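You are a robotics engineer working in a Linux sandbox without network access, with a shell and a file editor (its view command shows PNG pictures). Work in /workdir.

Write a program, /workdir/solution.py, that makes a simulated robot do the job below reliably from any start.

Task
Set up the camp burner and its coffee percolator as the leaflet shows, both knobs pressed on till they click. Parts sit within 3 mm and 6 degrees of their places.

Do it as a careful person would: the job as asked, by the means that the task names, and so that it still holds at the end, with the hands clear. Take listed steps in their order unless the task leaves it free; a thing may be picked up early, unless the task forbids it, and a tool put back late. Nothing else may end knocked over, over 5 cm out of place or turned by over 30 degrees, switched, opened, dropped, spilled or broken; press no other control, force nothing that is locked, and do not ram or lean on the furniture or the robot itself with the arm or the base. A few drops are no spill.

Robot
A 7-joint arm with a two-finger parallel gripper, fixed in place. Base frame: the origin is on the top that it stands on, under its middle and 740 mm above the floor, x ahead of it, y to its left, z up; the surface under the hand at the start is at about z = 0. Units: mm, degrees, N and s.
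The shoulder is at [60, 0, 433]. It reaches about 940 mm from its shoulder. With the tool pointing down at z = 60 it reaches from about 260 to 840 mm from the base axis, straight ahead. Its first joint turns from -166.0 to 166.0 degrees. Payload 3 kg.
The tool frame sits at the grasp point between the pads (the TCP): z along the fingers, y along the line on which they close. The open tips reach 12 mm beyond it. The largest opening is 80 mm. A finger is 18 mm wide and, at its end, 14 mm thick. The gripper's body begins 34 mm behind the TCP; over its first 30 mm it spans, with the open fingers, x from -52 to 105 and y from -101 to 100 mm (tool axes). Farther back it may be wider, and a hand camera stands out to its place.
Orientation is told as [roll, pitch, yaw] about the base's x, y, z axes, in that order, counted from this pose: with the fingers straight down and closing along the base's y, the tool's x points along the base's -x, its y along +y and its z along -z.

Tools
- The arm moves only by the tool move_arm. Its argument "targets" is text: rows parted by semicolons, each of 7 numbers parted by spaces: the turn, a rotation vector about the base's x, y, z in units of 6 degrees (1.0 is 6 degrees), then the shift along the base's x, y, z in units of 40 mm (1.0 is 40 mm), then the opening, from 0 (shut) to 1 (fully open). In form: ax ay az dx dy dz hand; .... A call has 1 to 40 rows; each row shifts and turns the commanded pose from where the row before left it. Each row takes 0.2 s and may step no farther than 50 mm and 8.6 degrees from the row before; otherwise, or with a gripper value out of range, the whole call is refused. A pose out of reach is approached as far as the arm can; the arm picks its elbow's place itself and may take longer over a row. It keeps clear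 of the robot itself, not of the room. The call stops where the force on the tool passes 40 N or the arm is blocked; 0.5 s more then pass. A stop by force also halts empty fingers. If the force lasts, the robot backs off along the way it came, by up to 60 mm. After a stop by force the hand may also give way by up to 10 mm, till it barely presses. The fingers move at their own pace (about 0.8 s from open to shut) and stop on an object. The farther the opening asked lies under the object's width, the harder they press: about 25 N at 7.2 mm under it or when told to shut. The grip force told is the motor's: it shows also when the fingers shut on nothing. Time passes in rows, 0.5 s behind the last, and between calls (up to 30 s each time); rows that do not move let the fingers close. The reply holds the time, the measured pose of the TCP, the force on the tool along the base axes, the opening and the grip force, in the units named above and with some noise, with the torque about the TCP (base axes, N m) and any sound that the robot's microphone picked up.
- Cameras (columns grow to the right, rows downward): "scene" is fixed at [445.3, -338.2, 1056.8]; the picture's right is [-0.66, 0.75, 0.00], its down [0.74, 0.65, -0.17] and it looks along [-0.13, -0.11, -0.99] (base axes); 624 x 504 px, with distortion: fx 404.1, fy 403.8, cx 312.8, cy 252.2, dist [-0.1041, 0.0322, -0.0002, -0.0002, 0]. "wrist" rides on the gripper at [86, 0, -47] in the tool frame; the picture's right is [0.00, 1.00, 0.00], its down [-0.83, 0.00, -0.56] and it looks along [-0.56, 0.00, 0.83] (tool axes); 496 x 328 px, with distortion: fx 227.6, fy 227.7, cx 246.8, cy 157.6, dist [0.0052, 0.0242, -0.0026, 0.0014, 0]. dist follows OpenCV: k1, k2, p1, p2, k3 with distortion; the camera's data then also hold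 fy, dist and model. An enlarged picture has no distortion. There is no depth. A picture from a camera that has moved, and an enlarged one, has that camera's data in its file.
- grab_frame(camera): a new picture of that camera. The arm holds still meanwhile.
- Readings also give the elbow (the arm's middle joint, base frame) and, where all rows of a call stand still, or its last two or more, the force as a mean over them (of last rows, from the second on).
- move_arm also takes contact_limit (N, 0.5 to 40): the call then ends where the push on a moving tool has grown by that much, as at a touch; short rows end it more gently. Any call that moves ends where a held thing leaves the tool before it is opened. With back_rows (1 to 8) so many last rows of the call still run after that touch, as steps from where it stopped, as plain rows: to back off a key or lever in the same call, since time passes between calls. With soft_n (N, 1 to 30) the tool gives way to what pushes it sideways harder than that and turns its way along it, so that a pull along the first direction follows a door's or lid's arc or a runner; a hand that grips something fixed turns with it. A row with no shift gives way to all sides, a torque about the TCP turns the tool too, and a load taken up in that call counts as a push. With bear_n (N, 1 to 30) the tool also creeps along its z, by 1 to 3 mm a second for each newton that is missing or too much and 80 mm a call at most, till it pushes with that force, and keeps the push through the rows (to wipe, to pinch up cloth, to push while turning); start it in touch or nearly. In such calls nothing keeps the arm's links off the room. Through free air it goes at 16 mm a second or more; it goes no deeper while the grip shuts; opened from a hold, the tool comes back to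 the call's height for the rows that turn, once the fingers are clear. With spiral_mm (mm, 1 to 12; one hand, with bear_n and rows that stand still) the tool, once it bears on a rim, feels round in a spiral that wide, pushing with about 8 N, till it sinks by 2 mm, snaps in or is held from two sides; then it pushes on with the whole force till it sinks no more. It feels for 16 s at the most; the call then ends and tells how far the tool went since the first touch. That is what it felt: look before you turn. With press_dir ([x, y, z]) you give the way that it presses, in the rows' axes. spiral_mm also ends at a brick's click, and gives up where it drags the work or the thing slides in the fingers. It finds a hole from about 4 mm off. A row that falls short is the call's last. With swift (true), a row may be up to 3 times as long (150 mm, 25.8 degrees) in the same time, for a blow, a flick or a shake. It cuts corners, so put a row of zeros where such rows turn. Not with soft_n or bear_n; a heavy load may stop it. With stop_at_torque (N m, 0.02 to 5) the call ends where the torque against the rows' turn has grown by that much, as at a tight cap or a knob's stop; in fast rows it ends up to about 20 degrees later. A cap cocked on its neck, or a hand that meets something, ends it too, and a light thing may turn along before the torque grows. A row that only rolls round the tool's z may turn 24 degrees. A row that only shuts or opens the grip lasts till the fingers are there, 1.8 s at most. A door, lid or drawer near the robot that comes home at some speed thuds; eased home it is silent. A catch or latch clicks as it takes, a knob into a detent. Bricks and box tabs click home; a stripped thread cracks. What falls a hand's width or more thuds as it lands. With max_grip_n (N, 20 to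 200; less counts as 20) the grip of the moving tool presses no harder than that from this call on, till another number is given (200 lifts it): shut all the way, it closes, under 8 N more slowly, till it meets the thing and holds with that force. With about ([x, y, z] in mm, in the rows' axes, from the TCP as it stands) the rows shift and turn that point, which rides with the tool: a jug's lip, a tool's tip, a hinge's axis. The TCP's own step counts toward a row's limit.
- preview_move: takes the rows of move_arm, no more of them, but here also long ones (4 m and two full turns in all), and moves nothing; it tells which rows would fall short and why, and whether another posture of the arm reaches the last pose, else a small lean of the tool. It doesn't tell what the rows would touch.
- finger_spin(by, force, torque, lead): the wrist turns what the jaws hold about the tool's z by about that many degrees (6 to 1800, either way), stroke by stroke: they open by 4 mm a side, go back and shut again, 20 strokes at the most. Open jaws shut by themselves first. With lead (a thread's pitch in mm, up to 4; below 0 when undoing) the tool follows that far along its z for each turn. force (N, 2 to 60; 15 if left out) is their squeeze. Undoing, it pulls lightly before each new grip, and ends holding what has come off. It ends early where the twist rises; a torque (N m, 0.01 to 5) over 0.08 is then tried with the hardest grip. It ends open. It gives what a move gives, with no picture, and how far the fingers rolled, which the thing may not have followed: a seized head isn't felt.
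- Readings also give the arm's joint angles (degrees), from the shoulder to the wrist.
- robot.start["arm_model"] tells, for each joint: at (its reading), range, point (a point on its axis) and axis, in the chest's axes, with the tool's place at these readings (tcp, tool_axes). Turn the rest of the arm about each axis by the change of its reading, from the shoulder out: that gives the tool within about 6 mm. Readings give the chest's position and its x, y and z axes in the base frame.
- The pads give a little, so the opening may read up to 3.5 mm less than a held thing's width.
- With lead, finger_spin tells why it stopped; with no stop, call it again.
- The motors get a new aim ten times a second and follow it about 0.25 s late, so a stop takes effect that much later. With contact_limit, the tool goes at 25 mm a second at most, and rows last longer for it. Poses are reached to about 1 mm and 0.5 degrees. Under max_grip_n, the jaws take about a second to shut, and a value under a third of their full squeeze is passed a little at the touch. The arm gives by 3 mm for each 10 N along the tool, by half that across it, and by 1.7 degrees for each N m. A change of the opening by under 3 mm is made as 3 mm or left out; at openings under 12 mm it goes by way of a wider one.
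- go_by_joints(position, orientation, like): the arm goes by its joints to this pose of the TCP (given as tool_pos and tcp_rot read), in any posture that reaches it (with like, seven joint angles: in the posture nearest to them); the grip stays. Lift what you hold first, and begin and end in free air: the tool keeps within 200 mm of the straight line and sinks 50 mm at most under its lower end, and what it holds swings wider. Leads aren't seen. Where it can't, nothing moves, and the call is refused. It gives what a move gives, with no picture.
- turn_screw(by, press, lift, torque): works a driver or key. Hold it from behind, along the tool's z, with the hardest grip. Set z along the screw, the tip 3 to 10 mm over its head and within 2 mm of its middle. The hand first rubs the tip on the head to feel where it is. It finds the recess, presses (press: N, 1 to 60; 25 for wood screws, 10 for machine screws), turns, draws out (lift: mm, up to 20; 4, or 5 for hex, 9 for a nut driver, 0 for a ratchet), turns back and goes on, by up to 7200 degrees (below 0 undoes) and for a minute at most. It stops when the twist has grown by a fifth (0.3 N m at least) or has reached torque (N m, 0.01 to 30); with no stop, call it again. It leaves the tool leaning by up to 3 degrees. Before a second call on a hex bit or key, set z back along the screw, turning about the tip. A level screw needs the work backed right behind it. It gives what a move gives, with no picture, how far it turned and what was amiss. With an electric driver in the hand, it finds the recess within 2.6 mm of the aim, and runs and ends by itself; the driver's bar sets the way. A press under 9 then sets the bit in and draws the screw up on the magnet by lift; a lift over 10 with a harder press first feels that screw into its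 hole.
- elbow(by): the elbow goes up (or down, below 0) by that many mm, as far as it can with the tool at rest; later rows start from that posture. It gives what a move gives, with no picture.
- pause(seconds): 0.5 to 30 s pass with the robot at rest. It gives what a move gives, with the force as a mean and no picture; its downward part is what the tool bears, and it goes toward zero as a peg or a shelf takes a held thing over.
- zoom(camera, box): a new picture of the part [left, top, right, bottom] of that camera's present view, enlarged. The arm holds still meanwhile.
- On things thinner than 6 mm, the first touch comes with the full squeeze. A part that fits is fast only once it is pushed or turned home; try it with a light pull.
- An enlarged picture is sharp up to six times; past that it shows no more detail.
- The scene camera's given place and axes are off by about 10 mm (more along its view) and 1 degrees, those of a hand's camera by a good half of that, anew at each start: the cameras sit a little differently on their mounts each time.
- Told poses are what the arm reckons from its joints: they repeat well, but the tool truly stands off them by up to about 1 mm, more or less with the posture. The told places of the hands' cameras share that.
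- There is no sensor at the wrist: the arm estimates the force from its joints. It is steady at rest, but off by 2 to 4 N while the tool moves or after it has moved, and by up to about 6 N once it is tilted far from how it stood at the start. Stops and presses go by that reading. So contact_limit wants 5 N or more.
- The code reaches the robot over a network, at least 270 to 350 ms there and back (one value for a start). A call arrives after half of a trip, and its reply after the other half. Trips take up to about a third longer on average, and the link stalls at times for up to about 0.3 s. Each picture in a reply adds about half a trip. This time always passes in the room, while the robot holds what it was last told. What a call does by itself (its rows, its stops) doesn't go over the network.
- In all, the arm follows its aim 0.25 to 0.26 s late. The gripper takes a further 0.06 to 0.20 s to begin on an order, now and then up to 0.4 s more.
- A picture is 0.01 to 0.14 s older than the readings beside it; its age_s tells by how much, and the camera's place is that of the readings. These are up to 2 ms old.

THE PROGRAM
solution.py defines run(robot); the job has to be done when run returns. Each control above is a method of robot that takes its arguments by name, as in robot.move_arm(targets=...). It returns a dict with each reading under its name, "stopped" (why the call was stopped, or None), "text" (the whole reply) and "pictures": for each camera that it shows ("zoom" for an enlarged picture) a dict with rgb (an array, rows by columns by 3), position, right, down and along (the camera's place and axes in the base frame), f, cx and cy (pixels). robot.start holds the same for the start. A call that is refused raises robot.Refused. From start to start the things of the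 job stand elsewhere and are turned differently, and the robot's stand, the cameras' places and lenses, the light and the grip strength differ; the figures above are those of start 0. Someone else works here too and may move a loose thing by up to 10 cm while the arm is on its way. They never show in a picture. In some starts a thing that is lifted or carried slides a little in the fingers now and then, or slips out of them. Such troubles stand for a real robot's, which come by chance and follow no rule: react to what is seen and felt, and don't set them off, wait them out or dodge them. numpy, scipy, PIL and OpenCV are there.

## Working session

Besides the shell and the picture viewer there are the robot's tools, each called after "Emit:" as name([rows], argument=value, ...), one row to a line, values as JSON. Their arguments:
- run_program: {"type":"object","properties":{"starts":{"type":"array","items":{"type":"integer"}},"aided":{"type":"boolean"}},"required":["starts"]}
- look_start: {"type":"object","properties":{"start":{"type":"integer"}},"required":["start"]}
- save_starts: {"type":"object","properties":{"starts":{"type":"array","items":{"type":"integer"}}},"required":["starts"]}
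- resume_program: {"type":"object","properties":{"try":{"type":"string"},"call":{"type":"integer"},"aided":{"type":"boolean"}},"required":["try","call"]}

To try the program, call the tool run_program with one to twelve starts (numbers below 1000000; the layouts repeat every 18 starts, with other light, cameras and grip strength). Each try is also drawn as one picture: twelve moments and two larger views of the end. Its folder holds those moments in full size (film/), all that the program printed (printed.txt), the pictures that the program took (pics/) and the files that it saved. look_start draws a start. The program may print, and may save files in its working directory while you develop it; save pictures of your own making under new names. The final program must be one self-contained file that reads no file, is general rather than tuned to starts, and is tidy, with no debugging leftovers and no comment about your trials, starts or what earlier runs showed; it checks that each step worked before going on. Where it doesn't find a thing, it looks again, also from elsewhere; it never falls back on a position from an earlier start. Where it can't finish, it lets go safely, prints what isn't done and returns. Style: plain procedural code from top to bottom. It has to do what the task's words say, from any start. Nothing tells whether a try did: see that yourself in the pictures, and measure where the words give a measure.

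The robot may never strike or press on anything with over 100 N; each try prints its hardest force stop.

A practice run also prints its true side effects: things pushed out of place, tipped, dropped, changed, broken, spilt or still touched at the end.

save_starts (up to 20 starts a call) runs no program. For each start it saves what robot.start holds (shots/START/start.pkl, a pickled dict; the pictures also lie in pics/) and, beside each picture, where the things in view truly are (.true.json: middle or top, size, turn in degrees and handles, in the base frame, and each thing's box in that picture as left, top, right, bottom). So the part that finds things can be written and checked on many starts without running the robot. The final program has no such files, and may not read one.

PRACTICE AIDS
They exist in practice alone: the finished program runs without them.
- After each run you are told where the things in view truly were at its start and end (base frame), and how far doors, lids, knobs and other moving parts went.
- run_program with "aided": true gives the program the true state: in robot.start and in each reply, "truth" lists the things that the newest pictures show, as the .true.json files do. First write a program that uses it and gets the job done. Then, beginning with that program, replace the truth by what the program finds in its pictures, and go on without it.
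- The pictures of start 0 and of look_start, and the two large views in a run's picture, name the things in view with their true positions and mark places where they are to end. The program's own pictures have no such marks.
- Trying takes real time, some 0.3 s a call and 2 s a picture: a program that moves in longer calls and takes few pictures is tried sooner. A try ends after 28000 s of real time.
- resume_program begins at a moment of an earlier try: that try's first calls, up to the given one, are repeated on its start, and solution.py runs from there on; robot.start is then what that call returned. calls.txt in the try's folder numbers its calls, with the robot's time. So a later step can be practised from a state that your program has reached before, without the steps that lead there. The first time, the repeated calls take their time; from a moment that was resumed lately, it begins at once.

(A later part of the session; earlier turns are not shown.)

```bash
cd /workdir && cat src/a_geometry* src/b_models*
```

```text
"""Sets up the camp burner and its percolator.

Every thing is found by matching the edges of its shape in the hand camera's pictures.
Poses are 4 x 4 matrices in mm; a part's frame has its origin in the middle of its foot.
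"""
from itertools import chain
from types import SimpleNamespace

import cv2
import numpy as np
from scipy.optimize import least_squares
from scipy.spatial import Delaunay, cKDTree
from scipy.spatial.transform import Rotation

S = SimpleNamespace()


# ---------------------------------------------------------------- geometry

def turn(x=0.0, y=0.0, z=0.0):
    pose = np.eye(4)
    pose[:3, :3] = Rotation.from_rotvec(np.radians([x, y, z])).as_matrix()
    return pose


def shift(x=0.0, y=0.0, z=0.0):
    pose = np.eye(4)
    pose[:3, 3] = x, y, z
    return pose


def apply(pose, points):
    return np.asarray(points) @ pose[:3, :3].T + pose[:3, 3]


def unit(vectors):
    return vectors / np.maximum(np.linalg.norm(vectors, axis=-1, keepdims=True), 1e-9)


def moved(pose, step):
    """The pose shifted by step[:3] and turned about its own origin by step[3:] (degrees)."""
    result = turn(*step[3:]) @ pose
    result[:3, 3] = pose[:3, 3] + step[:3]
    return result


def difference(start, end):
    """The step for which moved(start, step) is end; also for stacks of poses."""
    spin = Rotation.from_matrix(end[..., :3, :3] @ np.swapaxes(start[..., :3, :3], -1, -2))
    return np.concatenate([end[..., :3, 3] - start[..., :3, 3], np.degrees(spin.as_rotvec())], -1)


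def distance(start, end):
    return np.linalg.norm(end[..., :3, 3] - start[..., :3, 3], axis=-1)


def tilt(pose):
    return np.degrees(np.arccos(np.clip(pose[..., 2, 2], -1, 1)))


def heading(pose):
    return np.degrees(np.arctan2(pose[1, 0] - pose[0, 1], pose[0, 0] + pose[1, 1]))


def upright(pose):
    return shift(*pose[:3, 3]) @ turn(z=heading(pose))


def lattice(xs, ys, zs):
    return np.stack(np.meshgrid(xs, ys, zs, indexing='ij'), -1).reshape(-1, 3).astype(float)


def spaced(start, end, spacing):
    """Evenly spread points along a segment, without its ends."""
    count = int(np.linalg.norm(end - start) / spacing + 0.63)
    return start + (np.arange(count)[:, None] + 0.5) / max(count, 1) * (end - start)


def circle(radius, height, spacing):
    angles = np.linspace(0, 2 * np.pi, max(8, int(2 * np.pi * radius / spacing)), endpoint=False)
    return np.stack([radius * np.cos(angles), radius * np.sin(angles), np.full(len(angles), height)], 1)


def loop(corners):
    return list(zip(corners, np.roll(corners, -1, 0)))


DOWN = turn(y=180)


# ---------------------------------------------------------------- the shapes of the things

def stencil(polygon):
    """A polygon as a mask of quarter millimetres, shrunk by one of them."""
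    low = polygon.min(0) - 1
    mask = np.zeros(np.ceil((polygon.max(0) + 1 - low) * 4).astype(int)[::-1], np.uint8)
    cv2.fillPoly(mask, [np.round((polygon - low) * 64).astype(np.int32)], 1, shift=4)
    return low, cv2.erode(mask, np.ones((3, 3), np.uint8)) > 0


def covers(solid, across, up):
    low, mask = solid['stencil']
    column = np.clip((across - low[0]) * 4 + 0.5, 0, mask.shape[1] - 1).astype(np.int32)
    row = np.clip((up - low[1]) * 4 + 0.5, 0, mask.shape[0] - 1).astype(np.int32)
    return mask[row, column]


def turned(profile, rims=(), walls=(), frame=np.eye(4)):
    """A round solid from (radius, height) pairs; rims numbers its sharp corners, walls the faces that outline it."""
    profile = np.array(profile, float)
    filled = np.where([True, False] & (profile == 0), -1, profile)
    return dict(form='turned', corners=profile, rims=rims, walls=walls, frame=frame, stencil=stencil(filled))


def slab(polygon, half, frame=np.eye(4), drawn=True):
    """A flat solid from (x, z) corners that reaches half its thickness to either side."""
    polygon = np.array(polygon, float)
    front, back = np.insert(polygon, 1, half, 1), np.insert(polygon, 1, -half, 1)
    segments = loop(front) + loop(back) + list(zip(front, back)) if drawn else []
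    return dict(form='slab', corners=polygon, half=half, segments=segments, frame=frame, stencil=stencil(polygon))


def block(x0, x1, half, z0, z1, frame=np.eye(4)):
    return slab([(x0, z0), (x1, z0), (x1, z1), (x0, z1)], half, frame, drawn=False)


def tube(path, radius):
    """Round rods from one (x, z) corner to the next."""
    return [turned([(0, 0), (radius, 0), (radius, np.hypot(*run)), (0, np.hypot(*run))], (), (1,),
                   shift(x, 0, z) @ turn(y=np.degrees(np.arctan2(*run))))
            for (x, z), run in zip(path, np.diff(path, axis=0))]


def creases(corners, frame=np.eye(4)):
    return dict(form='lines', segments=loop(np.array(corners, float)), frame=frame)


def rectangle(half_x, half_y, height, frame=np.eye(4)):
    return creases(np.array([(-1, -1, 1), (1, -1, 1), (1, 1, 1), (-1, 1, 1)]) * [half_x, half_y, height], frame)


def placed(solids, frames):
    return [dict(solid, frame=frame @ solid['frame']) for frame in frames for solid in solids]


SLOTS = [turn(z=angle) @ shift(x=51) for angle in (90, 210, 330)]
VALVE = shift(y=-90)
SHEET = turn(x=60) @ shift(y=150)
HOLDERS = {'support 1': shift(y=50), 'support 2': shift(), 'support 3': shift(y=-50)}
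RING = shift(-85, -40)
SHAPES = {
    'burner': [
        turned([(0, 0), (72, 0), (72, 18), (66, 32), (0, 32)]),
        turned([(14, 32), (14, 48), (10.75, 48), (9.45, 46.5), (9.45, 32)], (1, 2, 3)),
        turned([(0, 24), (7, 24), (7, 26), (2.5, 26), (2.5, 36), (0, 36)], (2,), (3,), VALVE),
        block(-16, 16, 19, 0, 24, shift(y=-89)),
        *[block(-12, 12, 6.5, 32, 48, slot) for slot in SLOTS],
        *[rectangle(*half, 48, slot) for slot in SLOTS for half in ((12, 6.5), (9.85, 3.85))]],
    'gas knob': [turned([(0, 0), (14, 0), (14, 14), (12, 16), (0, 16)], (1, 2, 3), (1,))],
    'burner head': [turned([(0, 0), (9, 0), (9, 16), (24, 16), (24, 26), (18.4, 26), (16.9, 24.3), (16.9, 19),
                            (0, 19)], (3, 4, 5, 6, 7), (3,))],
    'burner cap': [turned([(0, 0), (16, 0), (16, 6), (25, 6), (25, 13.7), (22, 16), (0, 16)], (3,), (3, 4))],
    'support': [slab([(-8, 0), (8, 0), (8, 54), (3, 54), (-1.5, 44), (-23, 44), (-23, 39), (-8, 30)], 2)],
    'pot': [
        turned([(0, 0), (47.6, 0), (43, 120), (41.2, 120), (40, 118.5), (44.6, 4), (31, 4), (31, 10), (28.2, 10),
                (25.7, 7), (25.7, 4), (0, 4)], (1, 2, 4), (1,)),
        *tube([(43, 104), (70, 104), (78, 95.5), (78, 51.5), (46, 35)], 4.5),
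        slab([(-43, 116), (-60, 117), (-45, 92)], 4, drawn=False),
        creases([(-41, 11, 117), (-62.3, 0, 119), (-41, -11, 117)])],
    'pump stem': [turned([(0, 0), (25, 0), (25, 3), (3.5, 13.5), (3.5, 62), (8, 62), (8, 65), (3.5, 65), (3.5, 119),
                          (2.5, 120), (0, 120)], (1, 2, 6, 9), (3, 7))],
    'stem foot': [turned([(0, 0), (25, 0), (25, 3), (0, 15)], (1, 2))],
    'basket': [turned([(3.9, 0), (35, 0), (35, 38), (32.4, 38), (32.4, 2), (7, 2), (7, 36), (5.2, 36), (3.9, 34.7)],
                      (1, 2, 3, 6, 7), (1, 5))],
    'spreader plate': [turned([(3.9, 0), (35, 0), (35, 2.5), (8.5, 2.5), (8.5, 12), (5.4, 12), (3.9, 10.5)],
                              (1, 2, 3, 4, 5), (3,))],
    'lid': [turned([(0, 0), (39, 0), (39, 6), (45, 6), (45, 8.5), (12.9, 10), (12.9, 20.5), (12, 22), (9.8, 22),
                    (9.8, 10), (0, 10)], (3, 4, 7, 8), (5,))],
    'lid knob': [turned([(0, 0), (17.6, 0), (17.6, 13), (16, 20), (12, 24), (0, 26)], (1, 2), (1, 2))],
    'holder': [block(-13.2, 13.2, 7.2, 0, 15), rectangle(13.2, 7.2, 15)],
    'stand': [block(-260, 90, 203, 75, 100, shift(y=72))],
    'robot': [turned([(0, 100), (95, 100), (95, 480), (0, 480)]), block(-160, 0, 95, 100, 150)],
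    'leaflet': [
        slab([(-150, 0), (150, 0), (0, -130)], 210, SHEET @ turn(z=90), drawn=False),
        rectangle(210, 150, 0, SHEET)],
}
SHAPES['rack'] = [turned([(9.6, 0), (17, 0), (17, 15), (9.6, 15)], (2, 3), (1,), RING),
                  *placed(SHAPES['holder'], HOLDERS.values())]
SHAPES['full rack'] = SHAPES['rack'] + placed(SHAPES['support'], HOLDERS.values())


def surface(solids, spacing):
    """Points spread over the faces of solids."""
    points = []
    for solid in solids:
        if solid['form'] == 'lines':
            continue
        rim = np.vstack([solid['corners']] + [spaced(a, b, spacing) for a, b in loop(solid['corners'])])
        if solid['form'] == 'turned':
            own = np.vstack([circle(radius, height, spacing) for radius, height in rim])
        else:
            half, low, high = solid['half'], rim.min(0), rim.max(0)
            faces = lattice(np.arange(low[0], high[0], spacing), [-half, half], np.arange(low[1], high[1], spacing))
            own = np.vstack([faces[covers(solid, faces[:, 0], faces[:, 2])]]
                            + [np.insert(rim, 1, y, 1) for y in np.linspace(-half, half, int(2 * half / spacing) + 2)])
        points.append(apply(solid['frame'], own))
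    return np.vstack(points)


def outline(solids, eye, spacing):
    """Points and directions of the edges that solids may show to an eye."""
    points, directions = [], []
    for solid in solids:
        segments, pieces = list(solid.get('segments', [])), []
        if solid['form'] == 'turned':
            x, y, z = own_eye = apply(np.linalg.inv(solid['frame']), eye)
            for index in {wall + end for wall in solid['walls'] for end in (0, 1)} - set(solid['rims']):
                ring = circle(*solid['corners'][index], spacing)
                sight = own_eye - ring
                outward = (sight * unit(ring * [1, 1, 0])).sum(1)
                below, above = (rise * outward - run * sight[:, 2] > 0
                                for run, rise in np.diff(solid['corners'][index - 1:index + 2], axis=0))
                pieces.append((ring[below != above], unit(np.cross([0, 0, 1], ring[below != above]))))
            for index in solid['rims']:
                ring = circle(*solid['corners'][index], spacing)
                pieces.append((ring, unit(np.cross([0, 0, 1], ring))))
            for index in solid['walls']:
                (r0, z0), (r1, z1) = solid['corners'][index:index + 2]
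                cosine = (r0 + (r1 - r0) * (z - z0) / (z1 - z0)) / max(np.hypot(x, y), 1e-9)
                for angle in np.arctan2(y, x) + np.array([1, -1]) * np.arccos(cosine) if abs(cosine) < 1 else []:
                    c, s = np.cos(angle), np.sin(angle)
                    segments.append(np.array([[r0 * c, r0 * s, z0], [r1 * c, r1 * s, z1]]))
        for start, end in segments:
            line = spaced(start, end, spacing)
            pieces.append((line, np.tile(unit(end - start), (len(line), 1))))
        for own, along in pieces:
            points.append(apply(solid['frame'], own))
            directions.append(along @ solid['frame'][:3, :3].T)
    return np.vstack(points), np.vstack(directions)


RAY = np.concatenate([np.arange(0.3, 6, 0.45), np.arange(6, 40, 1.0), np.arange(40, 260, 2.0),
                      np.arange(260, 500, 10.0)]).astype(np.float32)


def hidden(solids, pose, points, eye):
    """Which points the solids, standing at a pose, hide from an eye."""
    rays, lengths = unit(eye - points), np.linalg.norm(eye - points, axis=1, keepdims=True)
    result = np.zeros(len(points), bool)
    for solid in solids:
        if solid['form'] == 'lines':
            continue
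        inverse = np.linalg.inv(pose @ solid['frame'])
        starts, ways = apply(inverse, points), rays @ inverse[:3, :3].T
        ahead = np.maximum(-(starts * ways).sum(1, keepdims=True), 0)
        size = np.hypot(np.linalg.norm(solid['corners'], axis=1).max(), solid.get('half', 0))
        near = np.flatnonzero((np.linalg.norm(starts + ahead * ways, axis=1) < size) & ~result)
        skipped = np.maximum(ahead - size, 0)
        starts, before_eye = starts + skipped * ways, RAY < (lengths - skipped)[near]
        x, y, z = [starts[near, i, None].astype(np.float32) + ways[near, i, None].astype(np.float32) * RAY
                   for i in range(3)]
        if solid['form'] == 'turned':
            result[near] = (covers(solid, np.hypot(x, y), z) & before_eye).any(1)
        else:
            result[near] = (covers(solid, x, z) & (np.abs(y) < solid['half'] - 0.2) & before_eye).any(1)
    return result


def kind(name):
    return name.rstrip(' 0123456789')


LARGE = ('stand', 'robot', 'leaflet')
SKINS = {name: surface(solids, 12 if name in LARGE else 6) for name, solids in SHAPES.items()}
SKINS['full rack'] = SKINS['full rack'][SKINS['full rack'][:, 2] > 17]
RADII = {name: np.hypot(*skin[skin[:, 2] < skin[:, 2].min() + 25, :2].T).max() for name, skin in SKINS.items()}


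def skin_of(name, pose):
    return apply(pose, SKINS[kind(name)])


def solids_of(name, pose):
    """A thing's solids; a support that stands on the board has its holder round it."""
    return SHAPES[kind(name)] + (SHAPES['holder'] if kind(name) == 'support' and pose[2, 3] < 12 else [])
```

```bash
cd /workdir && cat src/c_arm*
```

```text
# ---------------------------------------------------------------- the arm's reach and room

# Boxes round the hand in the tool's axes: x from, x to, half width, z from, z to.
HAND = [(-21, 21, 101, -110, -34), (-52, -20, 15, -84, -45), (20, 113, 14, -110, -60), (80, 105, 14, -60, -48),
        (-35, 35, 88, -152, -110), (-46, 46, 46, -260, -110)]
# Boxes round a finger: half its breadth, its thickness from the pad outward, z from, z to.
FINGER = [(9, 14.5, -5.5, 12), (10, 18.5, -10, -5.5), (10, 20.5, -14, -10), (10.5, 22.5, -18, -14),
          (10.5, 24.5, -34, -18)]
BOARD = 8.0
ROOMY = 30.0


def read_arm(start):
    model, chest = start['arm_model'], np.array(start['chest position'])
    S.rest, S.limits = np.radians(model['at']), np.radians(model['range'])
    S.pivots, S.axes = np.array(model['point']) + chest, unit(np.array(model['axis']))
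    S.rest_tool = shift(*(model['tcp'] + chest))
    S.rest_tool[:3, :3] = Rotation.from_matrix(np.array(model['tool_axes']).T).as_matrix()
    S.base = S.pivots[0] * [1, 1, 0]
    S.things = {'stand': shift(*S.base), 'robot': shift(*S.base)}


def forward(joints):
    """Tool poses, joint places and joint axes for rows of joint angles."""
    reached = np.tile(np.eye(4), (len(joints), 1, 1))
    link = reached.copy()
    places, axes = [], []
    for angles, pivot, axis in zip((joints - S.rest).T, S.pivots, S.axes):
        places.append(reached[:, :3, :3] @ pivot + reached[:, :3, 3])
        axes.append(reached[:, :3, :3] @ axis)
        link[:, :3, :3] = Rotation.from_rotvec(np.outer(angles, axis)).as_matrix()
        link[:, :3, 3] = pivot - link[:, :3, :3] @ pivot
        reached = reached @ link
    return reached @ S.rest_tool, np.stack(places, 1), np.stack(axes, 1)


def solve(tools, joints=None):
    """Joint angles for tool poses, elbow up or near the given ones, and by how many mm they miss."""
    low, high = S.limits[:, 0] + 0.05, S.limits[:, 1] - 0.05
    low[3] = 0.66
    if joints is None:
        joints = np.tile([0, 0.5, 0, 2.1, 0, 0.55, 0], (len(tools), 1))
        joints[:, 0] = np.arctan2(tools[:, 1, 3] - S.base[1], tools[:, 0, 3] - S.base[0])
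        middle = S.limits[6].mean()
        spin = joints[:, 0] - np.arctan2(-tools[:, 0, 1], tools[:, 1, 1])
        joints[:, 6] = (spin - middle + np.pi) % (2 * np.pi) - np.pi + middle
    joints = np.clip(np.broadcast_to(joints, (len(tools), 7)), low, high)
    ease = np.array([1, 1, 0.5, 1, 0.6, 1, 1])
    for _ in range(30):
        reached, places, axes = forward(joints)
        error = difference(reached, tools) * np.repeat([1 / 300, np.pi / 180], 3)
        effect = np.concatenate([np.cross(axes, reached[:, None, :3, 3] - places) / 300, axes], 2) * ease[:, None]
        effort = np.linalg.solve(effect.transpose(0, 2, 1) @ effect + 1e-3 * np.eye(6), error[:, :, None])
        step = (effect @ effort)[:, :, 0] * ease
        joints = np.clip(joints + step / np.maximum(1, np.abs(step).max(1, keepdims=True) / 0.3), low, high)
    return joints, 300 * np.linalg.norm(error, axis=1)


def strain(joints):
    """A cost for postures near the joints' limits or with a swung elbow."""
    spare = np.degrees(np.minimum(joints - S.limits[:, 0], S.limits[:, 1] - joints))
    spare[:, 3] = np.minimum(spare[:, 3], np.degrees(joints[:, 3]) - 36)
    return (np.clip(1 - spare / [15, 15, 15, 12, 15, 12, 25], 0, 1) ** 2).sum(1) * 3 + joints[:, 2] ** 2


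def obstacles(without=()):
    """Points on everything that is known to stand in the room."""
    return np.vstack([skin_of(name, pose) for name, pose in S.things.items() if name not in without])


def hand_room(tools, width, points):
    """The gap between the hand at each pose and the points."""
    boxes = [(x0, x1, -half, half, z0, z1) for x0, x1, half, z0, z1 in HAND]
    boxes += [(-half, half, width / 2, width / 2 + thick, z0, z1) for half, thick, z0, z1 in FINGER]
    room = np.full(len(tools), ROOMY)
    points = points.astype(np.float32)
    for index, tool in enumerate(tools.astype(np.float32)):
        x, y, z = tool[:3, :3].T @ (points - tool[:3, 3]).T
        near = (x > -52 - ROOMY) & (x < 113 + ROOMY) & (np.abs(y) < 101 + ROOMY) & (z < 12 + ROOMY) & (z > -290)
        if near.any():
            own = np.stack([x[near], np.abs(y[near]), z[near]])
            limits = np.array(boxes, np.float32).reshape(-1, 3, 2, 1)
            outside = np.maximum(np.maximum(limits[:, :, 0] - own, own - limits[:, :, 1]), 0)
            room[index] = min(ROOMY, np.sqrt((outside ** 2).sum(1).min()))
    return room


def floor_room(tools):
    """The gap between the hand's body and the boards."""
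    corners = np.vstack([lattice((x0, x1), (-half, half), (z0, z1)) for x0, x1, half, z0, z1 in HAND])
    return (tools[:, 2, :3] @ corners.T).min(1) + tools[:, 2, 3] - BOARD


def arm_room(joints):
    """The gap between the forearm and the things that stand high."""
    points = obstacles(['robot', S.held])
    points = points[points[:, 2] > 95]
    _, places, axes = forward(joints)
    elbow, wrist, across = places[:, 3], places[:, 5], axes[:, 5]
    back = axes[:, 4] * np.sign((axes[:, 4] * (elbow - wrist)).sum(1, keepdims=True))
    balls = [wrist + length * back for length in range(0, 381, 38)] + [elbow]
    balls += [wrist + length * back + side * across for length in (0, 45, 90, 135) for side in (-72, -36, 36, 72)]
    return cKDTree(points).query(np.stack(balls, 1))[0].min(1) - 60


def load_room(tools, points):
    """The gap between the held part and the points or the boards."""
    skin = SKINS[kind(S.held)]
    tree, size = cKDTree(skin), np.linalg.norm(skin, axis=1).max() + ROOMY
    room = []
    for pose in tools @ S.grip:
        near = apply(np.linalg.inv(pose), points[np.linalg.norm(points - pose[:3, 3], axis=1) < size])
        gap = tree.query(near, distance_upper_bound=ROOMY)[0].min(initial=ROOMY) - 3
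        room.append(min(gap, apply(pose, skin)[:, 2].min() - BOARD))
    return np.array(room)


def free_room(tools, joints):
    """The least gap round the arm, the hand and what it holds, in free air."""
    points = obstacles([S.held])
    gaps = [hand_room(tools, S.width, points), floor_room(tools), arm_room(joints), tools[:, 2, 3] - 15 - BOARD]
    return np.min(gaps + ([load_room(tools, points)] if S.held else []), 0)


# ---------------------------------------------------------------- moving

def take_readings(reply):
    S.tool = shift(*reply['tool_pos'])
    S.tool[:3, :3] = Rotation.from_euler('xyz', reply['tcp_rot'], degrees=True).as_matrix() @ DOWN[:3, :3]
    S.joints, S.width = np.radians(reply['joint angles']), reply['gripper_width']
    S.force = np.array(reply['ft_force'])  #dev
    S.clicked = S.clicked or 'snap' in reply['text'] or 'click' in reply['text']
    if reply['stopped'] or np.abs(difference(S.tool, S.aim)).max() > 10:
        S.aim = S.tool
    return not reply['stopped']


def as_rows(poses):
    steps = difference(np.array([S.aim, *poses[:-1]]), np.array(poses))
    return ';'.join(' '.join(f'{value:.5f}' for value in (*step[3:] / 6, *step[:3] / 40, S.opening / 80))
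                    for step in steps)


def follow(poses, **options):
    """Runs one row to each pose; False if the arm was stopped or fell short."""
    for first in range(0, len(poses), 40):
        part = poses[first:first + 40]
        rows = as_rows(part)
        S.aim = part[-1]
        if not take_readings(S.robot.move_arm(targets=rows, **options)) or S.aim is S.tool:
            return False
    return True


def line(start, end, pace):
    step = difference(start, end)
    count = int(max(np.linalg.norm(step[:3]), np.linalg.norm(step[3:]) * 4) / pace) + 1
    return [moved(start, step * (index + 1) / count) for index in range(count)]


def glide(goal, pace=8.0):
    """A short straight move, and a moment for the arm to come to rest."""
    return follow(line(S.aim, goal, pace) + [goal] * 2)


def feel(goal, limit=6.0, pace=3.0):
    """A slow straight move that ends at a touch; False if it touched."""
    return follow(line(S.aim, goal, pace), contact_limit=limit)


def rise(height):
    return glide(shift(z=height) @ S.aim, 6)


def set_opening(width):
    S.opening = float(np.clip(width, 0, 80))
    return follow([S.aim])


def routes(goal):
    """Joint paths to a tool pose: the direct one, then over ever higher points."""
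    ends = np.array([S.tool, goal])
    start, ((end,), (miss,)) = S.joints, solve(goal[None])
    if miss > 0.5:
        return
    yield [start, end]
    outward = ends[:, :3, 3] * [1, 1, 0] - S.base
    to_easy_reach = unit(outward) * 470 - outward
    for level in np.arange(ends[:, 2, 3].min() + 25, ends[:, 2, 3].max() + 300, 30):
        for pull in (0, 0.35, 0.8):
            over = ends.copy()
            over[:, 2, 3] = np.maximum(over[:, 2, 3], level)
            over[:, :3, 3] += pull * to_easy_reach
            yield [start, *solve(over, np.array([start, end]))[0], end]


def plan_route(goal):
    """The lowest route that keeps its distance from everything, as poses one row apart; else None."""
    best, best_lack = None, 12.0
    for corners in routes(goal):
        joints = np.vstack([np.linspace(a, b, int(np.abs(b - a).max() / 0.02) + 2)
                            for a, b in zip(corners, corners[1:])])
        tools = forward(joints)[0]
        steps = difference(tools[:-1], tools[1:])
        gone = np.cumsum([0, *np.maximum(np.linalg.norm(steps[:, :3], axis=1), 3 * np.linalg.norm(steps[:, 3:], axis=1))])
        marks = np.linspace(0, gone[-1], int(gone[-1] / 10) + 2)
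        joints = np.stack([np.interp(marks, gone, column) for column in joints.T], 1)
        tools = forward(joints)[0]
        room = free_room(tools, joints)
        wanted = np.minimum(20, np.minimum(room[0] + 0.15 * marks, room[-1] + 0.15 * marks[::-1]))
        lack = np.max(np.where(wanted - room > np.maximum(0.5 * wanted, 1), 99, wanted - room))
        if lack < best_lack - 1:
            best, best_lack = (tools, room), lack
        if lack < 1:
            break
    if best is None:
        return None
    tools, room = best
    offsets = np.linspace(difference(tools[0], S.aim), difference(tools[-1], goal), len(tools))
    tools = [moved(tool, offset) for tool, offset in zip(tools, offsets)]
    poses, index = [], 0
    while index < len(tools) - 1:
        in_the_open = 1 < index < len(tools) - 4 and room[index:index + 4].min() > 18
        index += 2 if in_the_open else 1
        poses.append(tools[index])
    return poses + [goal] * 2


def travel(goal):
    """Takes the hand through free air to a tool pose; False if it didn't get there."""
    for _ in range(2):
        poses = plan_route(goal)
        note('travel', goal[:3, 3].round(), poses and len(poses))  #dev
        if poses is None or not follow(poses):
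            return False
        miss = difference(S.tool, goal)
        if np.abs(miss).max() < 2:
            return True
        S.aim = S.tool
    return False
```

```bash
cd /workdir && cat src/d_vision*
```

```text
# ---------------------------------------------------------------- pictures

def told_camera(picture):
    pose = shift(*picture['position'])
    axes = np.stack([picture['right'], picture['down'], picture['along']], 1)
    pose[:3, :3] = Rotation.from_matrix(axes).as_matrix()
    return pose


def make_view(picture):
    """A picture without distortion and in nearly linear light, with its camera's data."""
    rgb, centre = np.asarray(picture['rgb']), np.array([picture['cx'], picture['cy']])
    lens = np.array([[picture['f'], 0, centre[0]], [0, picture.get('fy', picture['f']), centre[1]], [0, 0, 1]])
    if np.any(picture.get('dist')):
        plain = np.array([[picture['f'], 0, centre[0]], [0, picture['f'], centre[1]], [0, 0, 1]])
        maps = cv2.initUndistortRectifyMap(lens, np.array(picture['dist']), None, plain, rgb.shape[1::-1], cv2.CV_32F)
        rgb = cv2.remap(rgb, *maps, cv2.INTER_CUBIC, borderMode=cv2.BORDER_REPLICATE)
    light = cv2.GaussianBlur((rgb.astype(np.float32) / 255) ** 1.8, (0, 0), 0.9)
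    tones = cv2.cvtColor(cv2.GaussianBlur(rgb.astype(np.float32) / 255, (0, 0), 0.6), cv2.COLOR_RGB2HSV)
    tones[..., 0] = (tones[..., 0] + 60) % 360 - 60
    view = SimpleNamespace(light=light, tones=tones, told=told_camera(picture), f=picture['f'], centre=centre,
                           size=np.array(rgb.shape[1::-1]), width=S.width, maps={})
    view.tool = view.told @ np.linalg.inv(S.mount)
    view.load = (S.held, view.tool @ S.grip) if S.held else None
    view.number, view.rgb = S.count, rgb  #dev
    return view


def camera(view):
    return view.told @ S.mount_error


def project(view, points):
    """Pixels and depths of points."""
    own = apply(np.linalg.inv(camera(view)), points)
    depth = np.maximum(own[..., 2:], 1)
    return own[..., :2] / depth * view.f + view.centre, depth[..., 0]


def inside(view, pixels):
    return ((pixels > 3) & (pixels < view.size - 4)).all(-1)


def sample(view, image, points):
    """The values of an image of the view at points in the room; zero outside it."""
    pixels = project(view, points)[0]
    column, row = (np.clip(pixels[..., i] + 0.5, 0, view.size[i] - 1).astype(np.int32) for i in (0, 1))
    return image[row, column] * inside(view, pixels)


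def snapshot():
    return make_view(S.robot.grab_frame(camera='wrist')['pictures']['wrist'])


def close_up(points, margin):
    """An enlarged picture of the hand camera that holds the points and so many mm round them."""
    lens = S.robot.start['pictures']['wrist']
    size = np.array(lens['rgb'].shape[1::-1])
    own = apply(np.linalg.inv(S.tool @ S.mount @ S.mount_error), points)
    depth = np.maximum(own[:, 2:], 20)
    pixels = np.clip(own[:, :2] / depth * lens['f'] + [lens['cx'], lens['cy']], 0, size)
    span = np.ptp(pixels, axis=0) + 2 * margin * lens['f'] / np.median(depth)
    span = np.round(size * np.clip((span / size).max(), 1 / 6, 1))
    corner = np.round(np.clip((pixels.min(0) + pixels.max(0) - span) / 2, 0, size - span))
    box = [int(value) for value in (*corner, *(corner + span))]
    return make_view(S.robot.zoom(camera='wrist', box=box)['pictures']['zoom'])


FINGER_SHAPE = [slab([(-1, 12), (15, 12), (16, -5), (26, -22), (26, -34), (9, -34), (9, -20), (-1, -7)],
                     9.5, turn(z=90), drawn=False)]


def fingers(view):
    return [view.tool @ turn(z=side) @ shift(y=view.width / 2) for side in (0, 180)]


def in_sight(view, name, pose, points):
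    """Which points of a thing neither it, nor other things, nor the fingers hide."""
    eye = camera(view)[:3, 3]
    screens = [(solids_of(name, pose), pose)]
    screens += [(SHAPES[kind(other)], at) for other, at in S.things.items() if other not in (name, S.held)
                and other != 'rack' and (other in LARGE or distance(at, pose) < 200)]
    screens += [(FINGER_SHAPE, at) for at in fingers(view)]
    if view.load and view.load[0] != name:
        screens.append((SHAPES[kind(view.load[0])], view.load[1]))
    seen = inside(view, project(view, points)[0])
    for solids, at in screens:
        if seen.any():
            seen[seen] = ~hidden(solids, at, points[seen], eye)
    return seen


def visible_edges(view, name, pose, pixels_apart):
    """Points and directions, in a thing's own frame, of its edges that a view should show."""
    eye = apply(np.linalg.inv(pose), camera(view)[:3, 3])
    points, directions = outline(solids_of(name, pose), eye, max(0.7, pixels_apart * np.linalg.norm(eye) / view.f))
    seen = in_sight(view, name, pose, apply(pose, points))
    return points[seen], directions[seen]


def edge_pixels(view, pose, points, directions):
    """Pixels, normals in the picture and depths of a thing's edge points."""
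    pixels, depth = project(view, apply(pose, points))
    along = unit(project(view, apply(pose, points + 0.05 * directions))[0] - pixels)
    return pixels, along[:, ::-1] * [-1, 1], depth


# ---------------------------------------------------------------- matching edges

def balance(normals):
    """Weights for edge points, with which a few edges across a thing count beside many along it."""
    doubled = (normals[:, 0] + 1j * normals[:, 1]) ** 2
    weights = 1 / (1.15 + (doubled * doubled.mean().conjugate()).real)
    return weights / weights.mean()


def nearest_edges(view, pixels, normals, reach):
    """How many pixels along its normal each point lies from an edge, and how clear that edge is (0 to 1)."""
    steps = np.arange(-int(reach) - 3, int(reach) + 4, dtype=np.float32)
    profile = 0
    for aside in (-1.5, 0, 1.5):
        at = (pixels + aside * normals[:, ::-1] * [-1, 1])[:, None] + normals[:, None] * steps[:, None]
        profile += cv2.remap(view.light, at.astype(np.float32), None, cv2.INTER_LINEAR, borderMode=cv2.BORDER_REPLICATE)
    slope = np.linalg.norm(profile[:, 2:] - profile[:, :-2], axis=2)
    before, middle, after = slope[:, :-2], slope[:, 1:-1], slope[:, 2:]
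    contrast = middle / np.sqrt(np.linalg.norm(profile[:, 2:-2], axis=2) + 0.1)
    clear = np.clip((contrast - 0.02) / 0.08, 0, 1.5) * ((middle >= before) & (middle > after))
    best = np.arange(len(pixels)), (clear * np.exp(-0.5 * (steps[2:-2] / (0.6 * reach)) ** 2)).argmax(1)
    bend = np.minimum(before[best] - 2 * middle[best] + after[best], -1e-6)
    offsets = steps[2:-2][best[1]] + np.clip(0.5 * (before[best] - after[best]) / bend, -0.5, 0.5)
    return offsets, np.minimum(clear[best], 1)


def edge_maps(view, scale):
    """For twelve directions, how near each pixel of the reduced picture is to an edge across it."""
    if scale not in view.maps:
        image = cv2.resize(view.light, None, fx=1 / scale, fy=1 / scale, interpolation=cv2.INTER_AREA)
        dx, dy = (cv2.Sobel(image, cv2.CV_32F, *order) for order in ((1, 0), (0, 1)))
        norm = 1.8 * (3 * np.linalg.norm(image, axis=2) + 0.1)
        xx, xy, yy = ((a * b).sum(2) / norm for a, b in ((dx, dx), (dx, dy), (dy, dy)))
        maps = []
        for angle in np.arange(12) * np.pi / 12:
            c, s = float(np.cos(angle)), float(np.sin(angle))
            across = np.sqrt(np.abs(c * c * xx + 2 * c * s * xy + s * s * yy))
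            along = np.sqrt(np.abs(s * s * xx - 2 * c * s * xy + c * c * yy))
            strength = np.maximum(across - 2 * along - 0.01, 0)
            maps.append(np.pad(cv2.GaussianBlur(strength / (strength + 0.05), (0, 0), 0.7), 1))
        view.maps[scale] = np.array(maps)
    return view.maps[scale]


def sweep(view, name, pose, offsets, pitch):
    """How well a thing's edges match with it shifted by each offset; these lie so many mm apart."""
    depth = project(view, pose[:3, 3])[1]
    scale = max(1, int(0.8 * pitch * view.f / depth + 0.5))
    points, directions = visible_edges(view, name, pose, max(3, 2 * scale))
    if len(points) < 8:
        return np.zeros(len(offsets))
    maps = edge_maps(view, scale)
    normals = edge_pixels(view, pose, points, directions)[1]
    layers = np.round(np.arctan2(normals[:, 1], normals[:, 0]) * 12 / np.pi).astype(int) % 12
    pixels = (project(view, apply(pose, points) + offsets[:, None])[0] + 0.5) / scale + 1
    column, row = (np.clip(pixels[..., i], 0, maps.shape[2 - i] - 1).astype(np.int32) for i in (0, 1))
    return maps[layers, row, column] @ balance(normals) / (len(points) + 4)


def fit(view, name, pose, spread, reach, axes=np.eye(3)):
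    """Draws a thing's edges onto those of a view, from a reach of so many mm down to a pixel or two.

    spread tells how far the pose may be off: mm along, then degrees about the given axes.
    Returns the pose, the share of its edges that were found, and the information on the pose.
    """
    frame = np.kron(np.eye(2), axes)
    prior, start = frame @ np.diag(1 / np.square(spread, dtype=float)) @ frame.T, pose
    reach = max(reach * view.f / project(view, pose[:3, 3])[1], 2)
    for index, pixel_reach in enumerate([*np.geomspace(reach, 2, 8), 2, 2]):
        if index % 4 == 0:
            points, directions = visible_edges(view, name, pose, 4)
            if len(points) < 12:
                return start, 0.0, np.zeros((6, 6))
        pixels, normals, depth = edge_pixels(view, pose, points, directions)
        offsets, clear = nearest_edges(view, pixels, normals, pixel_reach)
        slant = (normals * (pixels - view.centre)).sum(1, keepdims=True) / view.f
        push = np.hstack([normals, -slant]) @ camera(view)[:3, :3].T * (view.f / depth)[:, None]
        effect = np.hstack([push, np.radians(np.cross(points @ pose[:3, :3].T, push))])
        weights = clear / (1 + (2.5 * offsets / pixel_reach) ** 2) ** 2 / pixel_reach ** 2
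        information = effect.T @ (effect * weights[:, None])
        pull = effect.T @ (weights * offsets) + prior @ difference(pose, start)
        pose = moved(pose, np.linalg.solve(information + prior, pull))
    return pose, float(np.mean(balance(normals) * clear * np.exp(-0.5 * offsets ** 2))), information


def match(view, name, starts, reach, spread, axes=np.eye(3), pitch=1.0):
    """The best fit from several starting poses, each of them tried up to so many mm across the first two axes."""
    steps = np.arange(-reach, reach + 0.1, pitch)
    offsets = lattice(steps, steps, [0]) @ axes.T
    scores = np.array([sweep(view, name, start, offsets, pitch) for start in starts])
    fits = [fit(view, name, shift(*offsets[scores[index].argmax()]) @ starts[index], spread, 1.5 * pitch, axes)
            for index in np.argsort(-scores.max(1))[:4]]
    return max(fits, key=lambda result: result[1])


# ---------------------------------------------------------------- telling the things apart

# The least and the most hue (degrees), saturation and brightness of each thing.
SILVER, BLUE, DARK = ((-60, 0, 0.27), (300, 0.24, 1)), ((205, 0.2, 0), (248, 1, 1)), ((-60, 0, 0), (300, 0.45, 0.38))
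PAINTS = {'burner': ((85, 0.09, 0.12), (175, 0.5, 0.7)), 'pot': BLUE, 'lid': BLUE,
          'gas knob': ((-20, 0.42, 0.2), (16, 1, 1)), 'lid knob': ((20, 0.5, 0.25), (37, 1, 1)),
          'burner head': ((35, 0.53, 0.2), (60, 1, 1)), 'burner cap': ((-60, 0, 0), (300, 0.25, 0.4)),
          'basket': SILVER, 'spreader plate': SILVER, 'pump stem': SILVER, 'stem foot': SILVER,
          'support': DARK, 'full rack': DARK, 'board': ((26, 0.18, 0.22), (52, 0.52, 1))}
# The height of the rim by which each thing is best known.
MAIN_RIM = {'gas knob': 14, 'burner head': 26, 'burner cap': 13, 'support': 44, 'pot': 120, 'pump stem': 3,
            'basket': 38, 'spreader plate': 3, 'lid': 8, 'lid knob': 13}
KEYED = ('burner', 'support', 'pot', 'full rack')


def painted(view, name):
    """A mask of the pixels that have a thing's colour."""
    return cv2.inRange(view.tones, *PAINTS[kind(name)]) > 0


def covered(view, without=()):
    """A mask of the pixels that the fingers and the known things take up."""
    mask = np.zeros(view.size[::-1], np.uint8)
    skins = [skin_of(name, pose) for name, pose in S.things.items() if name not in (*LARGE, 'rack', S.held, *without)]
    for skin in skins + [apply(pose, surface(FINGER_SHAPE, 20)) for pose in fingers(view)]:
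        cv2.fillConvexPoly(mask, cv2.convexHull(project(view, skin)[0].astype(np.int32)), 1)
    return mask > 0


def share_in_sight(view, name, pose):
    """How much of a thing's edges neither the picture's border nor anything else hides."""
    eye, solids = camera(view)[:3, 3], solids_of(name, pose)
    points = apply(pose, outline(solids, apply(np.linalg.inv(pose), eye), 3)[0])
    return in_sight(view, name, pose, points[~hidden(solids, pose, points, eye)]).mean()


def likeness(view, name, pose, quality):
    """The quality of a fit, lowered if the thing's colour isn't there or little of it is in sight.

    The rack's wooden ring is told from the lid knob by its dark hole.
    """
    skin = SKINS[kind(name)]
    skin = skin[in_sight(view, name, pose, apply(pose, skin))]
    middle, rim = (sample(view, view.tones[..., 2], apply(pose, circle(radius, 15, 2))).mean() for radius in (5, 14))
    if not len(skin) or name == 'lid knob' and middle < 0.65 * rim:
        return 0.0
    colour = sample(view, painted(view, name), apply(pose, skin * (1 if name == 'full rack' else [0.9, 0.9, 1]))).mean()
    return quality * min(1, colour / 0.55) * min(1, share_in_sight(view, name, pose) / 0.65)


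def turned_to_handle(view, pose):
    """The pot's pose turned to where its dark handle shows, if it shows."""
    yaws = np.arange(0, 360, 3)
    bar = np.vstack([spaced(a, b, 5) for a, b in loop(np.array([(54, 0, 104), (72, 0, 102), (78, 0, 52), (56, 0, 40)]))[:3]])
    points = np.array([apply(pose @ turn(z=yaw), bar) for yaw in yaws])
    seen = ~hidden(SHAPES['pot'][:1], pose, points.reshape(-1, 3), camera(view)[:3, 3]).reshape(len(yaws), -1)
    shade = np.log(sample(view, view.tones[..., 2], points) + 0.03)
    darker = np.minimum(np.roll(shade, 3, 0), np.roll(shade, -3, 0)) - shade
    scores = (np.tanh(3 * darker) * sample(view, painted(view, 'support'), points) * seen).sum(1)
    return pose @ turn(z=yaws[scores.argmax()]) if scores.max() > 5 else pose


def stances(view, name, pose, feet, most_lean=0):
    """Poses with the foot at given heights, level or leaning, that keep a part's main rim on its line of sight."""
    eye, height = camera(view)[:3, 3], MAIN_RIM[kind(name)]
    sight = apply(pose, (0, 0, height)) - eye
    step = min(7, 330 / SKINS[kind(name)][:, 2].max())
    leans = [turn(*axis) for lean in np.arange(step, most_lean, step) for axis in circle(lean, 0, 1.2 * step)]
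    return [shift(*(eye + sight * (foot + lean[2, 2] * height - eye[2]) / sight[2])) @ lean
            @ turn(z=heading(pose)) @ shift(z=-height) for lean in leans or [np.eye(4)] for foot in feet]


def match_rack(view, support, pitch):
    """The best fit of the full rack to a view in which one of its supports seems to stand so, either way round."""
    starts = [shift(*support[:2, 3], BOARD) @ turn(z=heading(support) + yaw) @ flip @ np.linalg.inv(holder)
              for yaw in (0, -3, 3, -6, 6) for holder in HOLDERS.values()
              for flip in (np.eye(4), turn(z=180), shift(x=-15) @ turn(z=180))]
    return match(view, 'full rack', starts, 6, [9, 9, 0.7, 0.3, 0.3, 4], pitch=pitch)


def measure_loose(view, name, pose):
    """The pose of a part near the given one, on the table, a board or a board's edge, and how like the part it looks."""
    spin = 5 if kind(name) in KEYED else 0.01
    if name == 'full rack':
        best = match_rack(view, pose, 1.5)
    elif kind(name) == 'support':
        near = distance(camera(view), pose) < 220
        best, shifted = (match(view, name, [pose], reach, [2, 2, 0.5, 0.5, 0.5, 1]) for reach in (5 if near else 1, 9))
        if shifted[1] > best[1] + 0.2:
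            best = shifted
    else:
        around = apply(upright(pose), circle(RADII[name] + 6, 0, 3))
        around = around[in_sight(view, name, pose, around)]
        wood = sample(view, painted(view, 'board'), around).mean() if len(around) > 8 else 0.5
        starts = stances(view, name, pose, [BOARD] if wood > 0.8 else [0, BOARD])
        best = match(view, name, starts, 5, [9, 9, 0.7, 0.5, 0.5, spin])
        starts = stances(view, name, best[0], [5.5], 12 if name == 'pot' else 25) + [pose]
        leaning = match(view, name, starts, 4, [9, 9, 1.5, 5, 5, spin])
        if leaning[1] > best[1] + (0.15 if wood > 0.8 else 0.04):
            best = leaning
    if name == 'pot':
        best = match(view, name, [turned_to_handle(view, best[0]) @ turn(z=yaw) for yaw in (0, -2, 2)], 1, [2, 2, 1, 1, 1, 3])
    return best[0], likeness(view, name, *best[:2])


def likely_poses(view, name):
    """Where a view may show a thing that isn't known yet, as likeness and pose, the likeliest first."""
    cue = {'pump stem': 'stem foot', 'full rack': 'support'}.get(name, name)
    mask, wood = painted(view, cue) & ~covered(view, S.built if name == 'burner' else ()), painted(view, 'board')
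    skin = SKINS[cue][::len(SKINS[cue]) // 30] * [0.8, 0.8, 1]
    steps, tiles, found = np.arange(-30, 30, 2.5), np.arange(-480, 481, 60), []
    for tile in lattice(tiles, tiles, [0 if name == 'burner' else 6]):
        place, offsets = shift(*tile + S.middle), lattice(steps, steps, [0])
        if np.linalg.norm(tile) > 520 or not inside(view, project(view, place[:3, 3])[0]):
            continue
        if cue == 'support':
            offsets = offsets[sample(view, wood, apply(place, circle(28, 0, 8)) + offsets[:, None]).mean(1) > 0.45]
        for yaw in range(0, 360, 15 if cue == 'support' else 360):
            pose = place @ turn(z=yaw)
            shares = sample(view, mask, apply(pose, skin) + offsets[:, None]).mean(1)
            fitting = np.flatnonzero(shares > 0.35)
            if len(fitting):
                scores = sweep(view, cue, pose, offsets[fitting], 2.5) * np.minimum(shares[fitting], 0.7)
                found.append((scores.max(), shift(*offsets[fitting[scores.argmax()]]) @ pose))
    results, tried = [], []
    for _, pose in sorted(found, key=lambda entry: -entry[0]):
        if len(tried) < 5 and all(distance(pose, other) > 20 for other in tried):
            starts = [pose @ turn(z=yaw) for yaw in range(0, 360, 8 if cue in KEYED else 360)]
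            pose, quality, _ = match(view, cue, starts, 7.5, [9, 9, 6, 0.5, 0.5, 5], pitch=1.5)
            tried.append(pose)
            if cue == 'support':
                pose, quality, _ = match_rack(view, pose, 2.0)
            results.append((likeness(view, name if cue == 'support' else cue, pose, quality), upright(pose)))
    return sorted(results, key=lambda entry: -entry[0])


def leaflet_pose(views):
    """How well views show the leaflet, a white sheet that leans back from the burner, and its pose."""
    whites = [(np.log(view.tones[..., 2] * (1 - view.tones[..., 1]) + 0.02) + 4) * ~covered(view) for view in views]
    inner, outer = (apply(SHEET, np.vstack([spaced(a, b, np.linalg.norm(b - a) / 14)
                                            for a, b in rectangle(210 + rim, 150 + rim, 0)['segments']]))
                    for rim in (-6, 7))
    offsets, found = lattice(range(-240, 241, 6), range(120, 380, 6), [0]), []
    for yaw in np.arange(0, 360, 2.5):
        frame, scores = shift(*S.middle) @ turn(z=yaw), 0
        for view, white in zip(views, whites):
            within, without = (sample(view, white, apply(frame, rim + offsets[:, None])) for rim in (inner, outer))
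            scores += ((np.tanh(4 * (within - without)) - 0.5) * (within * without > 0)).mean(1)
        found.append((scores.max(), frame @ shift(*offsets[scores.argmax()])))
    score, pose = max(found, key=lambda entry: entry[0])
    return score, upright(fit(views[-1], 'leaflet', pose, [9, 9, 0.5, 0.1, 0.1, 3], 10)[0])
```

```bash
cd /workdir && cat src/e_find*
```

```text
# ---------------------------------------------------------------- looking round

def choose(tools, costs):
    """The given tool poses that the arm can take in free air, the cheapest first."""
    joints, miss = solve(tools)
    tools, joints, costs = tools[miss < 0.5], joints[miss < 0.5], costs[miss < 0.5]
    if not len(tools):
        return tools
    room = free_room(tools, joints)
    costs = costs + strain(joints) + 0.15 * np.linalg.norm(joints - S.joints, axis=1) + 10 / np.maximum(room, 1)
    return tools[[index for index in np.argsort(costs) if room[index] > 12]]


def look_at(target, span, toward=(0, 0, -1), side=None):
    """Points the hand camera at a place from so far, along a direction and with its picture's right to a side."""
    tools = np.array([turn(z=yaw) @ DOWN @ turn(y=pitch) for yaw in range(0, 360, 15) for pitch in (34, 22, 10, -2, -12)])
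    cameras = tools @ S.mount
    tools[:, :3, 3] = target - span * cameras[:, :3, 2] - cameras[:, :3, 3]
    costs = 4 * np.linalg.norm(cameras[:, :3, 2] - unit(np.array(toward, float)), axis=1)
    if side is not None:
        costs += 2 * np.linalg.norm(cameras[:, :3, 0] - side, axis=1)
    return any(travel(tool) for tool in choose(tools, costs)[:3])


def calibrate(views):
    """Finds how the hand camera sits on its mount, and the burner's pose, from views of the burner."""
    slack = np.diag(np.square([0.3, 0.3, 0.3, 0.1, 0.1, 0.1]))
    for reach in (24, 4.5, 0):
        burner, sightings = S.things['burner'], []
        for view in views:
            steps = np.arange(-reach, reach + 1, 1.5)
            offsets = lattice(steps, steps, steps[::3]) @ camera(view)[:3, :3].T
            start = shift(*offsets[sweep(view, 'burner', burner, offsets, 1.5).argmax()]) @ burner
            starts = [start @ turn(z=yaw) for yaw in (np.arange(-6, 6.1, 1.5) if reach else [0])]
            pose, quality, information = match(view, 'burner', starts, 1, [9, 9, 9, 0.7, 0.7, 4])
            if quality > 0.5:
                weight = np.linalg.inv(np.linalg.inv(information + 1e-6 * np.eye(6)) + slack)
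                sightings.append((camera(view), pose, np.linalg.cholesky(weight).T))
        if len(sightings) < 3:
            return False

        def misfit(x):
            stands, mount = moved(burner, x[:6]), moved(np.eye(4), x[6:])
            errors = [weight @ difference(eye @ np.linalg.inv(eye @ mount) @ stands, pose)
                      for eye, pose, weight in sightings]
            return np.concatenate(errors + [stands[2, [0, 1, 3]] / [0.003, 0.003, 1], x[6:] / [15, 15, 15, 1, 1, 1]])

        x = least_squares(misfit, np.zeros(12), loss='soft_l1').x
        S.things['burner'] = upright(moved(burner, x[:6]))
        S.mount_error = S.mount_error @ moved(np.eye(4), x[6:])
    note('mount', difference(np.eye(4), S.mount_error).round(2), 'misfit', np.abs(misfit(x)).max().round(1))  #dev
    return np.median(np.abs(misfit(x))) < 1.5


def start_up(robot):
    S.robot, S.held, S.grip, S.clicked, S.built = robot, None, None, False, ['burner']
    S.aim, S.opening = shift(z=-1e4), 80.0
    read_arm(robot.start)
    take_readings(robot.start)
    S.mount = np.linalg.inv(S.tool) @ told_camera(robot.start['pictures']['wrist'])
    S.mount_error = np.eye(4)


def find_burner(around):
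    """Looks for the burner near a place; returns an enlarged view of it and its pose, or None."""
    for offset in [np.zeros(3), *circle(130, 0, 200)[::2]]:
        if look_at(around + offset, 460):
            for score, pose in likely_poses(snapshot(), 'burner')[:2]:
                view = close_up(skin_of('burner', pose), 25)
                pose, quality, _ = match(view, 'burner', [pose @ turn(z=yaw) for yaw in (0, -4, 4)], 6, [9, 9, 9, 1, 1, 4])
                note('burner %.2f %.2f' % (score, likeness(view, 'burner', pose, quality)))  #dev
                if likeness(view, 'burner', pose, quality) > 0.55:
                    return view, upright(pose)
    return None


def get_bearings():
    """Finds the burner and the leaflet, and gauges the hand camera on the way; False if that fails."""
    scene = told_camera(S.robot.start['pictures']['scene'])
    S.middle = scene[:3, 3] - scene[:3, 2] * scene[2, 3] / scene[2, 2]
    glide(shift(z=max(0, 390 - S.tool[2, 3])) @ S.tool, 20)
    found = find_burner(S.middle)
    if found is None:
        return False
    views, burner, overviews = [found[0]], found[1], []
    S.things['burner'], S.middle = burner, burner[:3, 3] * [1, 1, 0]
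    for side in (1, -1):
        if look_at(S.middle, 460, side=side * burner[:3, 1]):
            overviews.append(snapshot())
            views.append(close_up(skin_of('burner', burner), 25))
            break
    for angle in range(0, 720, 100):
        side = (burner @ turn(z=angle))[:3, 1]
        if look_at(apply(burner, (0, 0, 48)), 235, side=side):
            views.append(close_up(skin_of('burner', burner), 25))
        if len(views) >= 5 and calibrate(views):
            break
    else:
        return False
    S.middle = S.things['burner'][:3, 3] * [1, 1, 0]
    for side in (1, -1, 1):
        score, pose = leaflet_pose(overviews or [snapshot()])
        note('leaflet %.2f' % score)  #dev
        if score > 0.125:
            break
        if look_at(S.middle, 520, side=side * burner[:3, 1]):
            overviews.append(snapshot())
    S.things['leaflet'] = pose
    return score > 0.08


FINDING_ORDER = ('pot', 'lid', 'full rack', 'gas knob', 'lid knob', 'burner head', 'basket', 'spreader plate',
                 'pump stem', 'burner cap')
# Places to look from, along the row of things and toward the leaflet.
STATIONS = [(230, 0, 0), (-230, 0, 0), (0, 0, 0), (310, -70, 0), (-310, -70, 0), (160, -110, 0), (-160, -110, 0),
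            (290, 70, 0), (-290, 70, 0)]


def missing():
    return [name for name in FINDING_ORDER if name.replace('full ', '') not in S.things]


def remember(name, pose):
    if name == 'full rack':
        S.things.update({support: pose @ holder for support, holder in HOLDERS.items() if support not in S.built})
    S.things[name.replace('full ', '')] = pose


def recognise(view, name, pose, least):
    """Adds a thing to the known ones if an enlarged view shows it near a pose."""
    pose, score = measure_loose(view, name, pose)
    note('  seen', name, '%.2f' % score, error(name, pose))  #dev
    if score > least:
        remember(name, pose)


def scan(view, least=0.55, hopeful=0.33):
    """Looks more closely at the places of a wide view where a missing thing may be."""
    for name in missing():
        for score, pose in likely_poses(view, name)[:3]:
            if score > hopeful and name in missing():
                note(' zoom for', name, '%.2f' % score)  #dev
                near = close_up(skin_of(name, pose), 75 if name == 'full rack' else 30)
                for _, pose in [(score, pose)] if name == 'full rack' else likely_poses(near, name)[:1]:
                    recognise(near, name, pose, least)


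def search():
    """Looks from place to place until every part is known."""
    row = shift(*S.middle) @ turn(z=heading(S.things['leaflet']))
    for least, hopeful, span in ((0.57, 0.42, 420), (0.5, 0.3, 350)):
        for place in apply(row, STATIONS):
            if missing() and look_at(place, span):
                scan(snapshot(), least, hopeful)


def look_again(name, least=0.45):
    """Measures a loose part anew in an enlarged view, or forgets it if it has gone from its place."""
    view = close_up(skin_of(name, S.things[name]), 15)
    pose, score = measure_loose(view, name, S.things[name])
    note('look', name, '%.2f' % score, error(name, pose))  #dev
    if score > least * (0.6 if name in HOLDERS else 1):
        S.things[name] = pose
        return True
    del S.things[name]
    if name in HOLDERS:
        S.things.pop('rack', None)
    return False


def review(view):
    """Checks that the loose parts in a wide view are still in their places."""
    for name in SEATS:
        if name in S.things and name not in S.built and share_in_sight(view, name, S.things[name]) > 0.9:
            pose, quality, _ = fit(view, name, S.things[name], [2, 2, 1, 1, 1, 1], 3)
            if likeness(view, name, pose, quality) < 0.3:
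                look_again(name, 0.35)


def inspect(name):
    """Looks down on a part and its neighbours, and searches for what has gone; returns the view, or None."""
    for _ in range(3):
        if name not in S.things:
            search()
        if name not in S.things or not any(look_at(S.things[name][:3, 3], span) for span in (330, 400)):
            return None
        view, known = snapshot(), set(S.things)
        review(view)
        if name in S.things:
            look_again(name)
        gone = known - set(S.things)
        scan(view)
        if not gone:
            break
        search()
    return view if name in S.things else None
```

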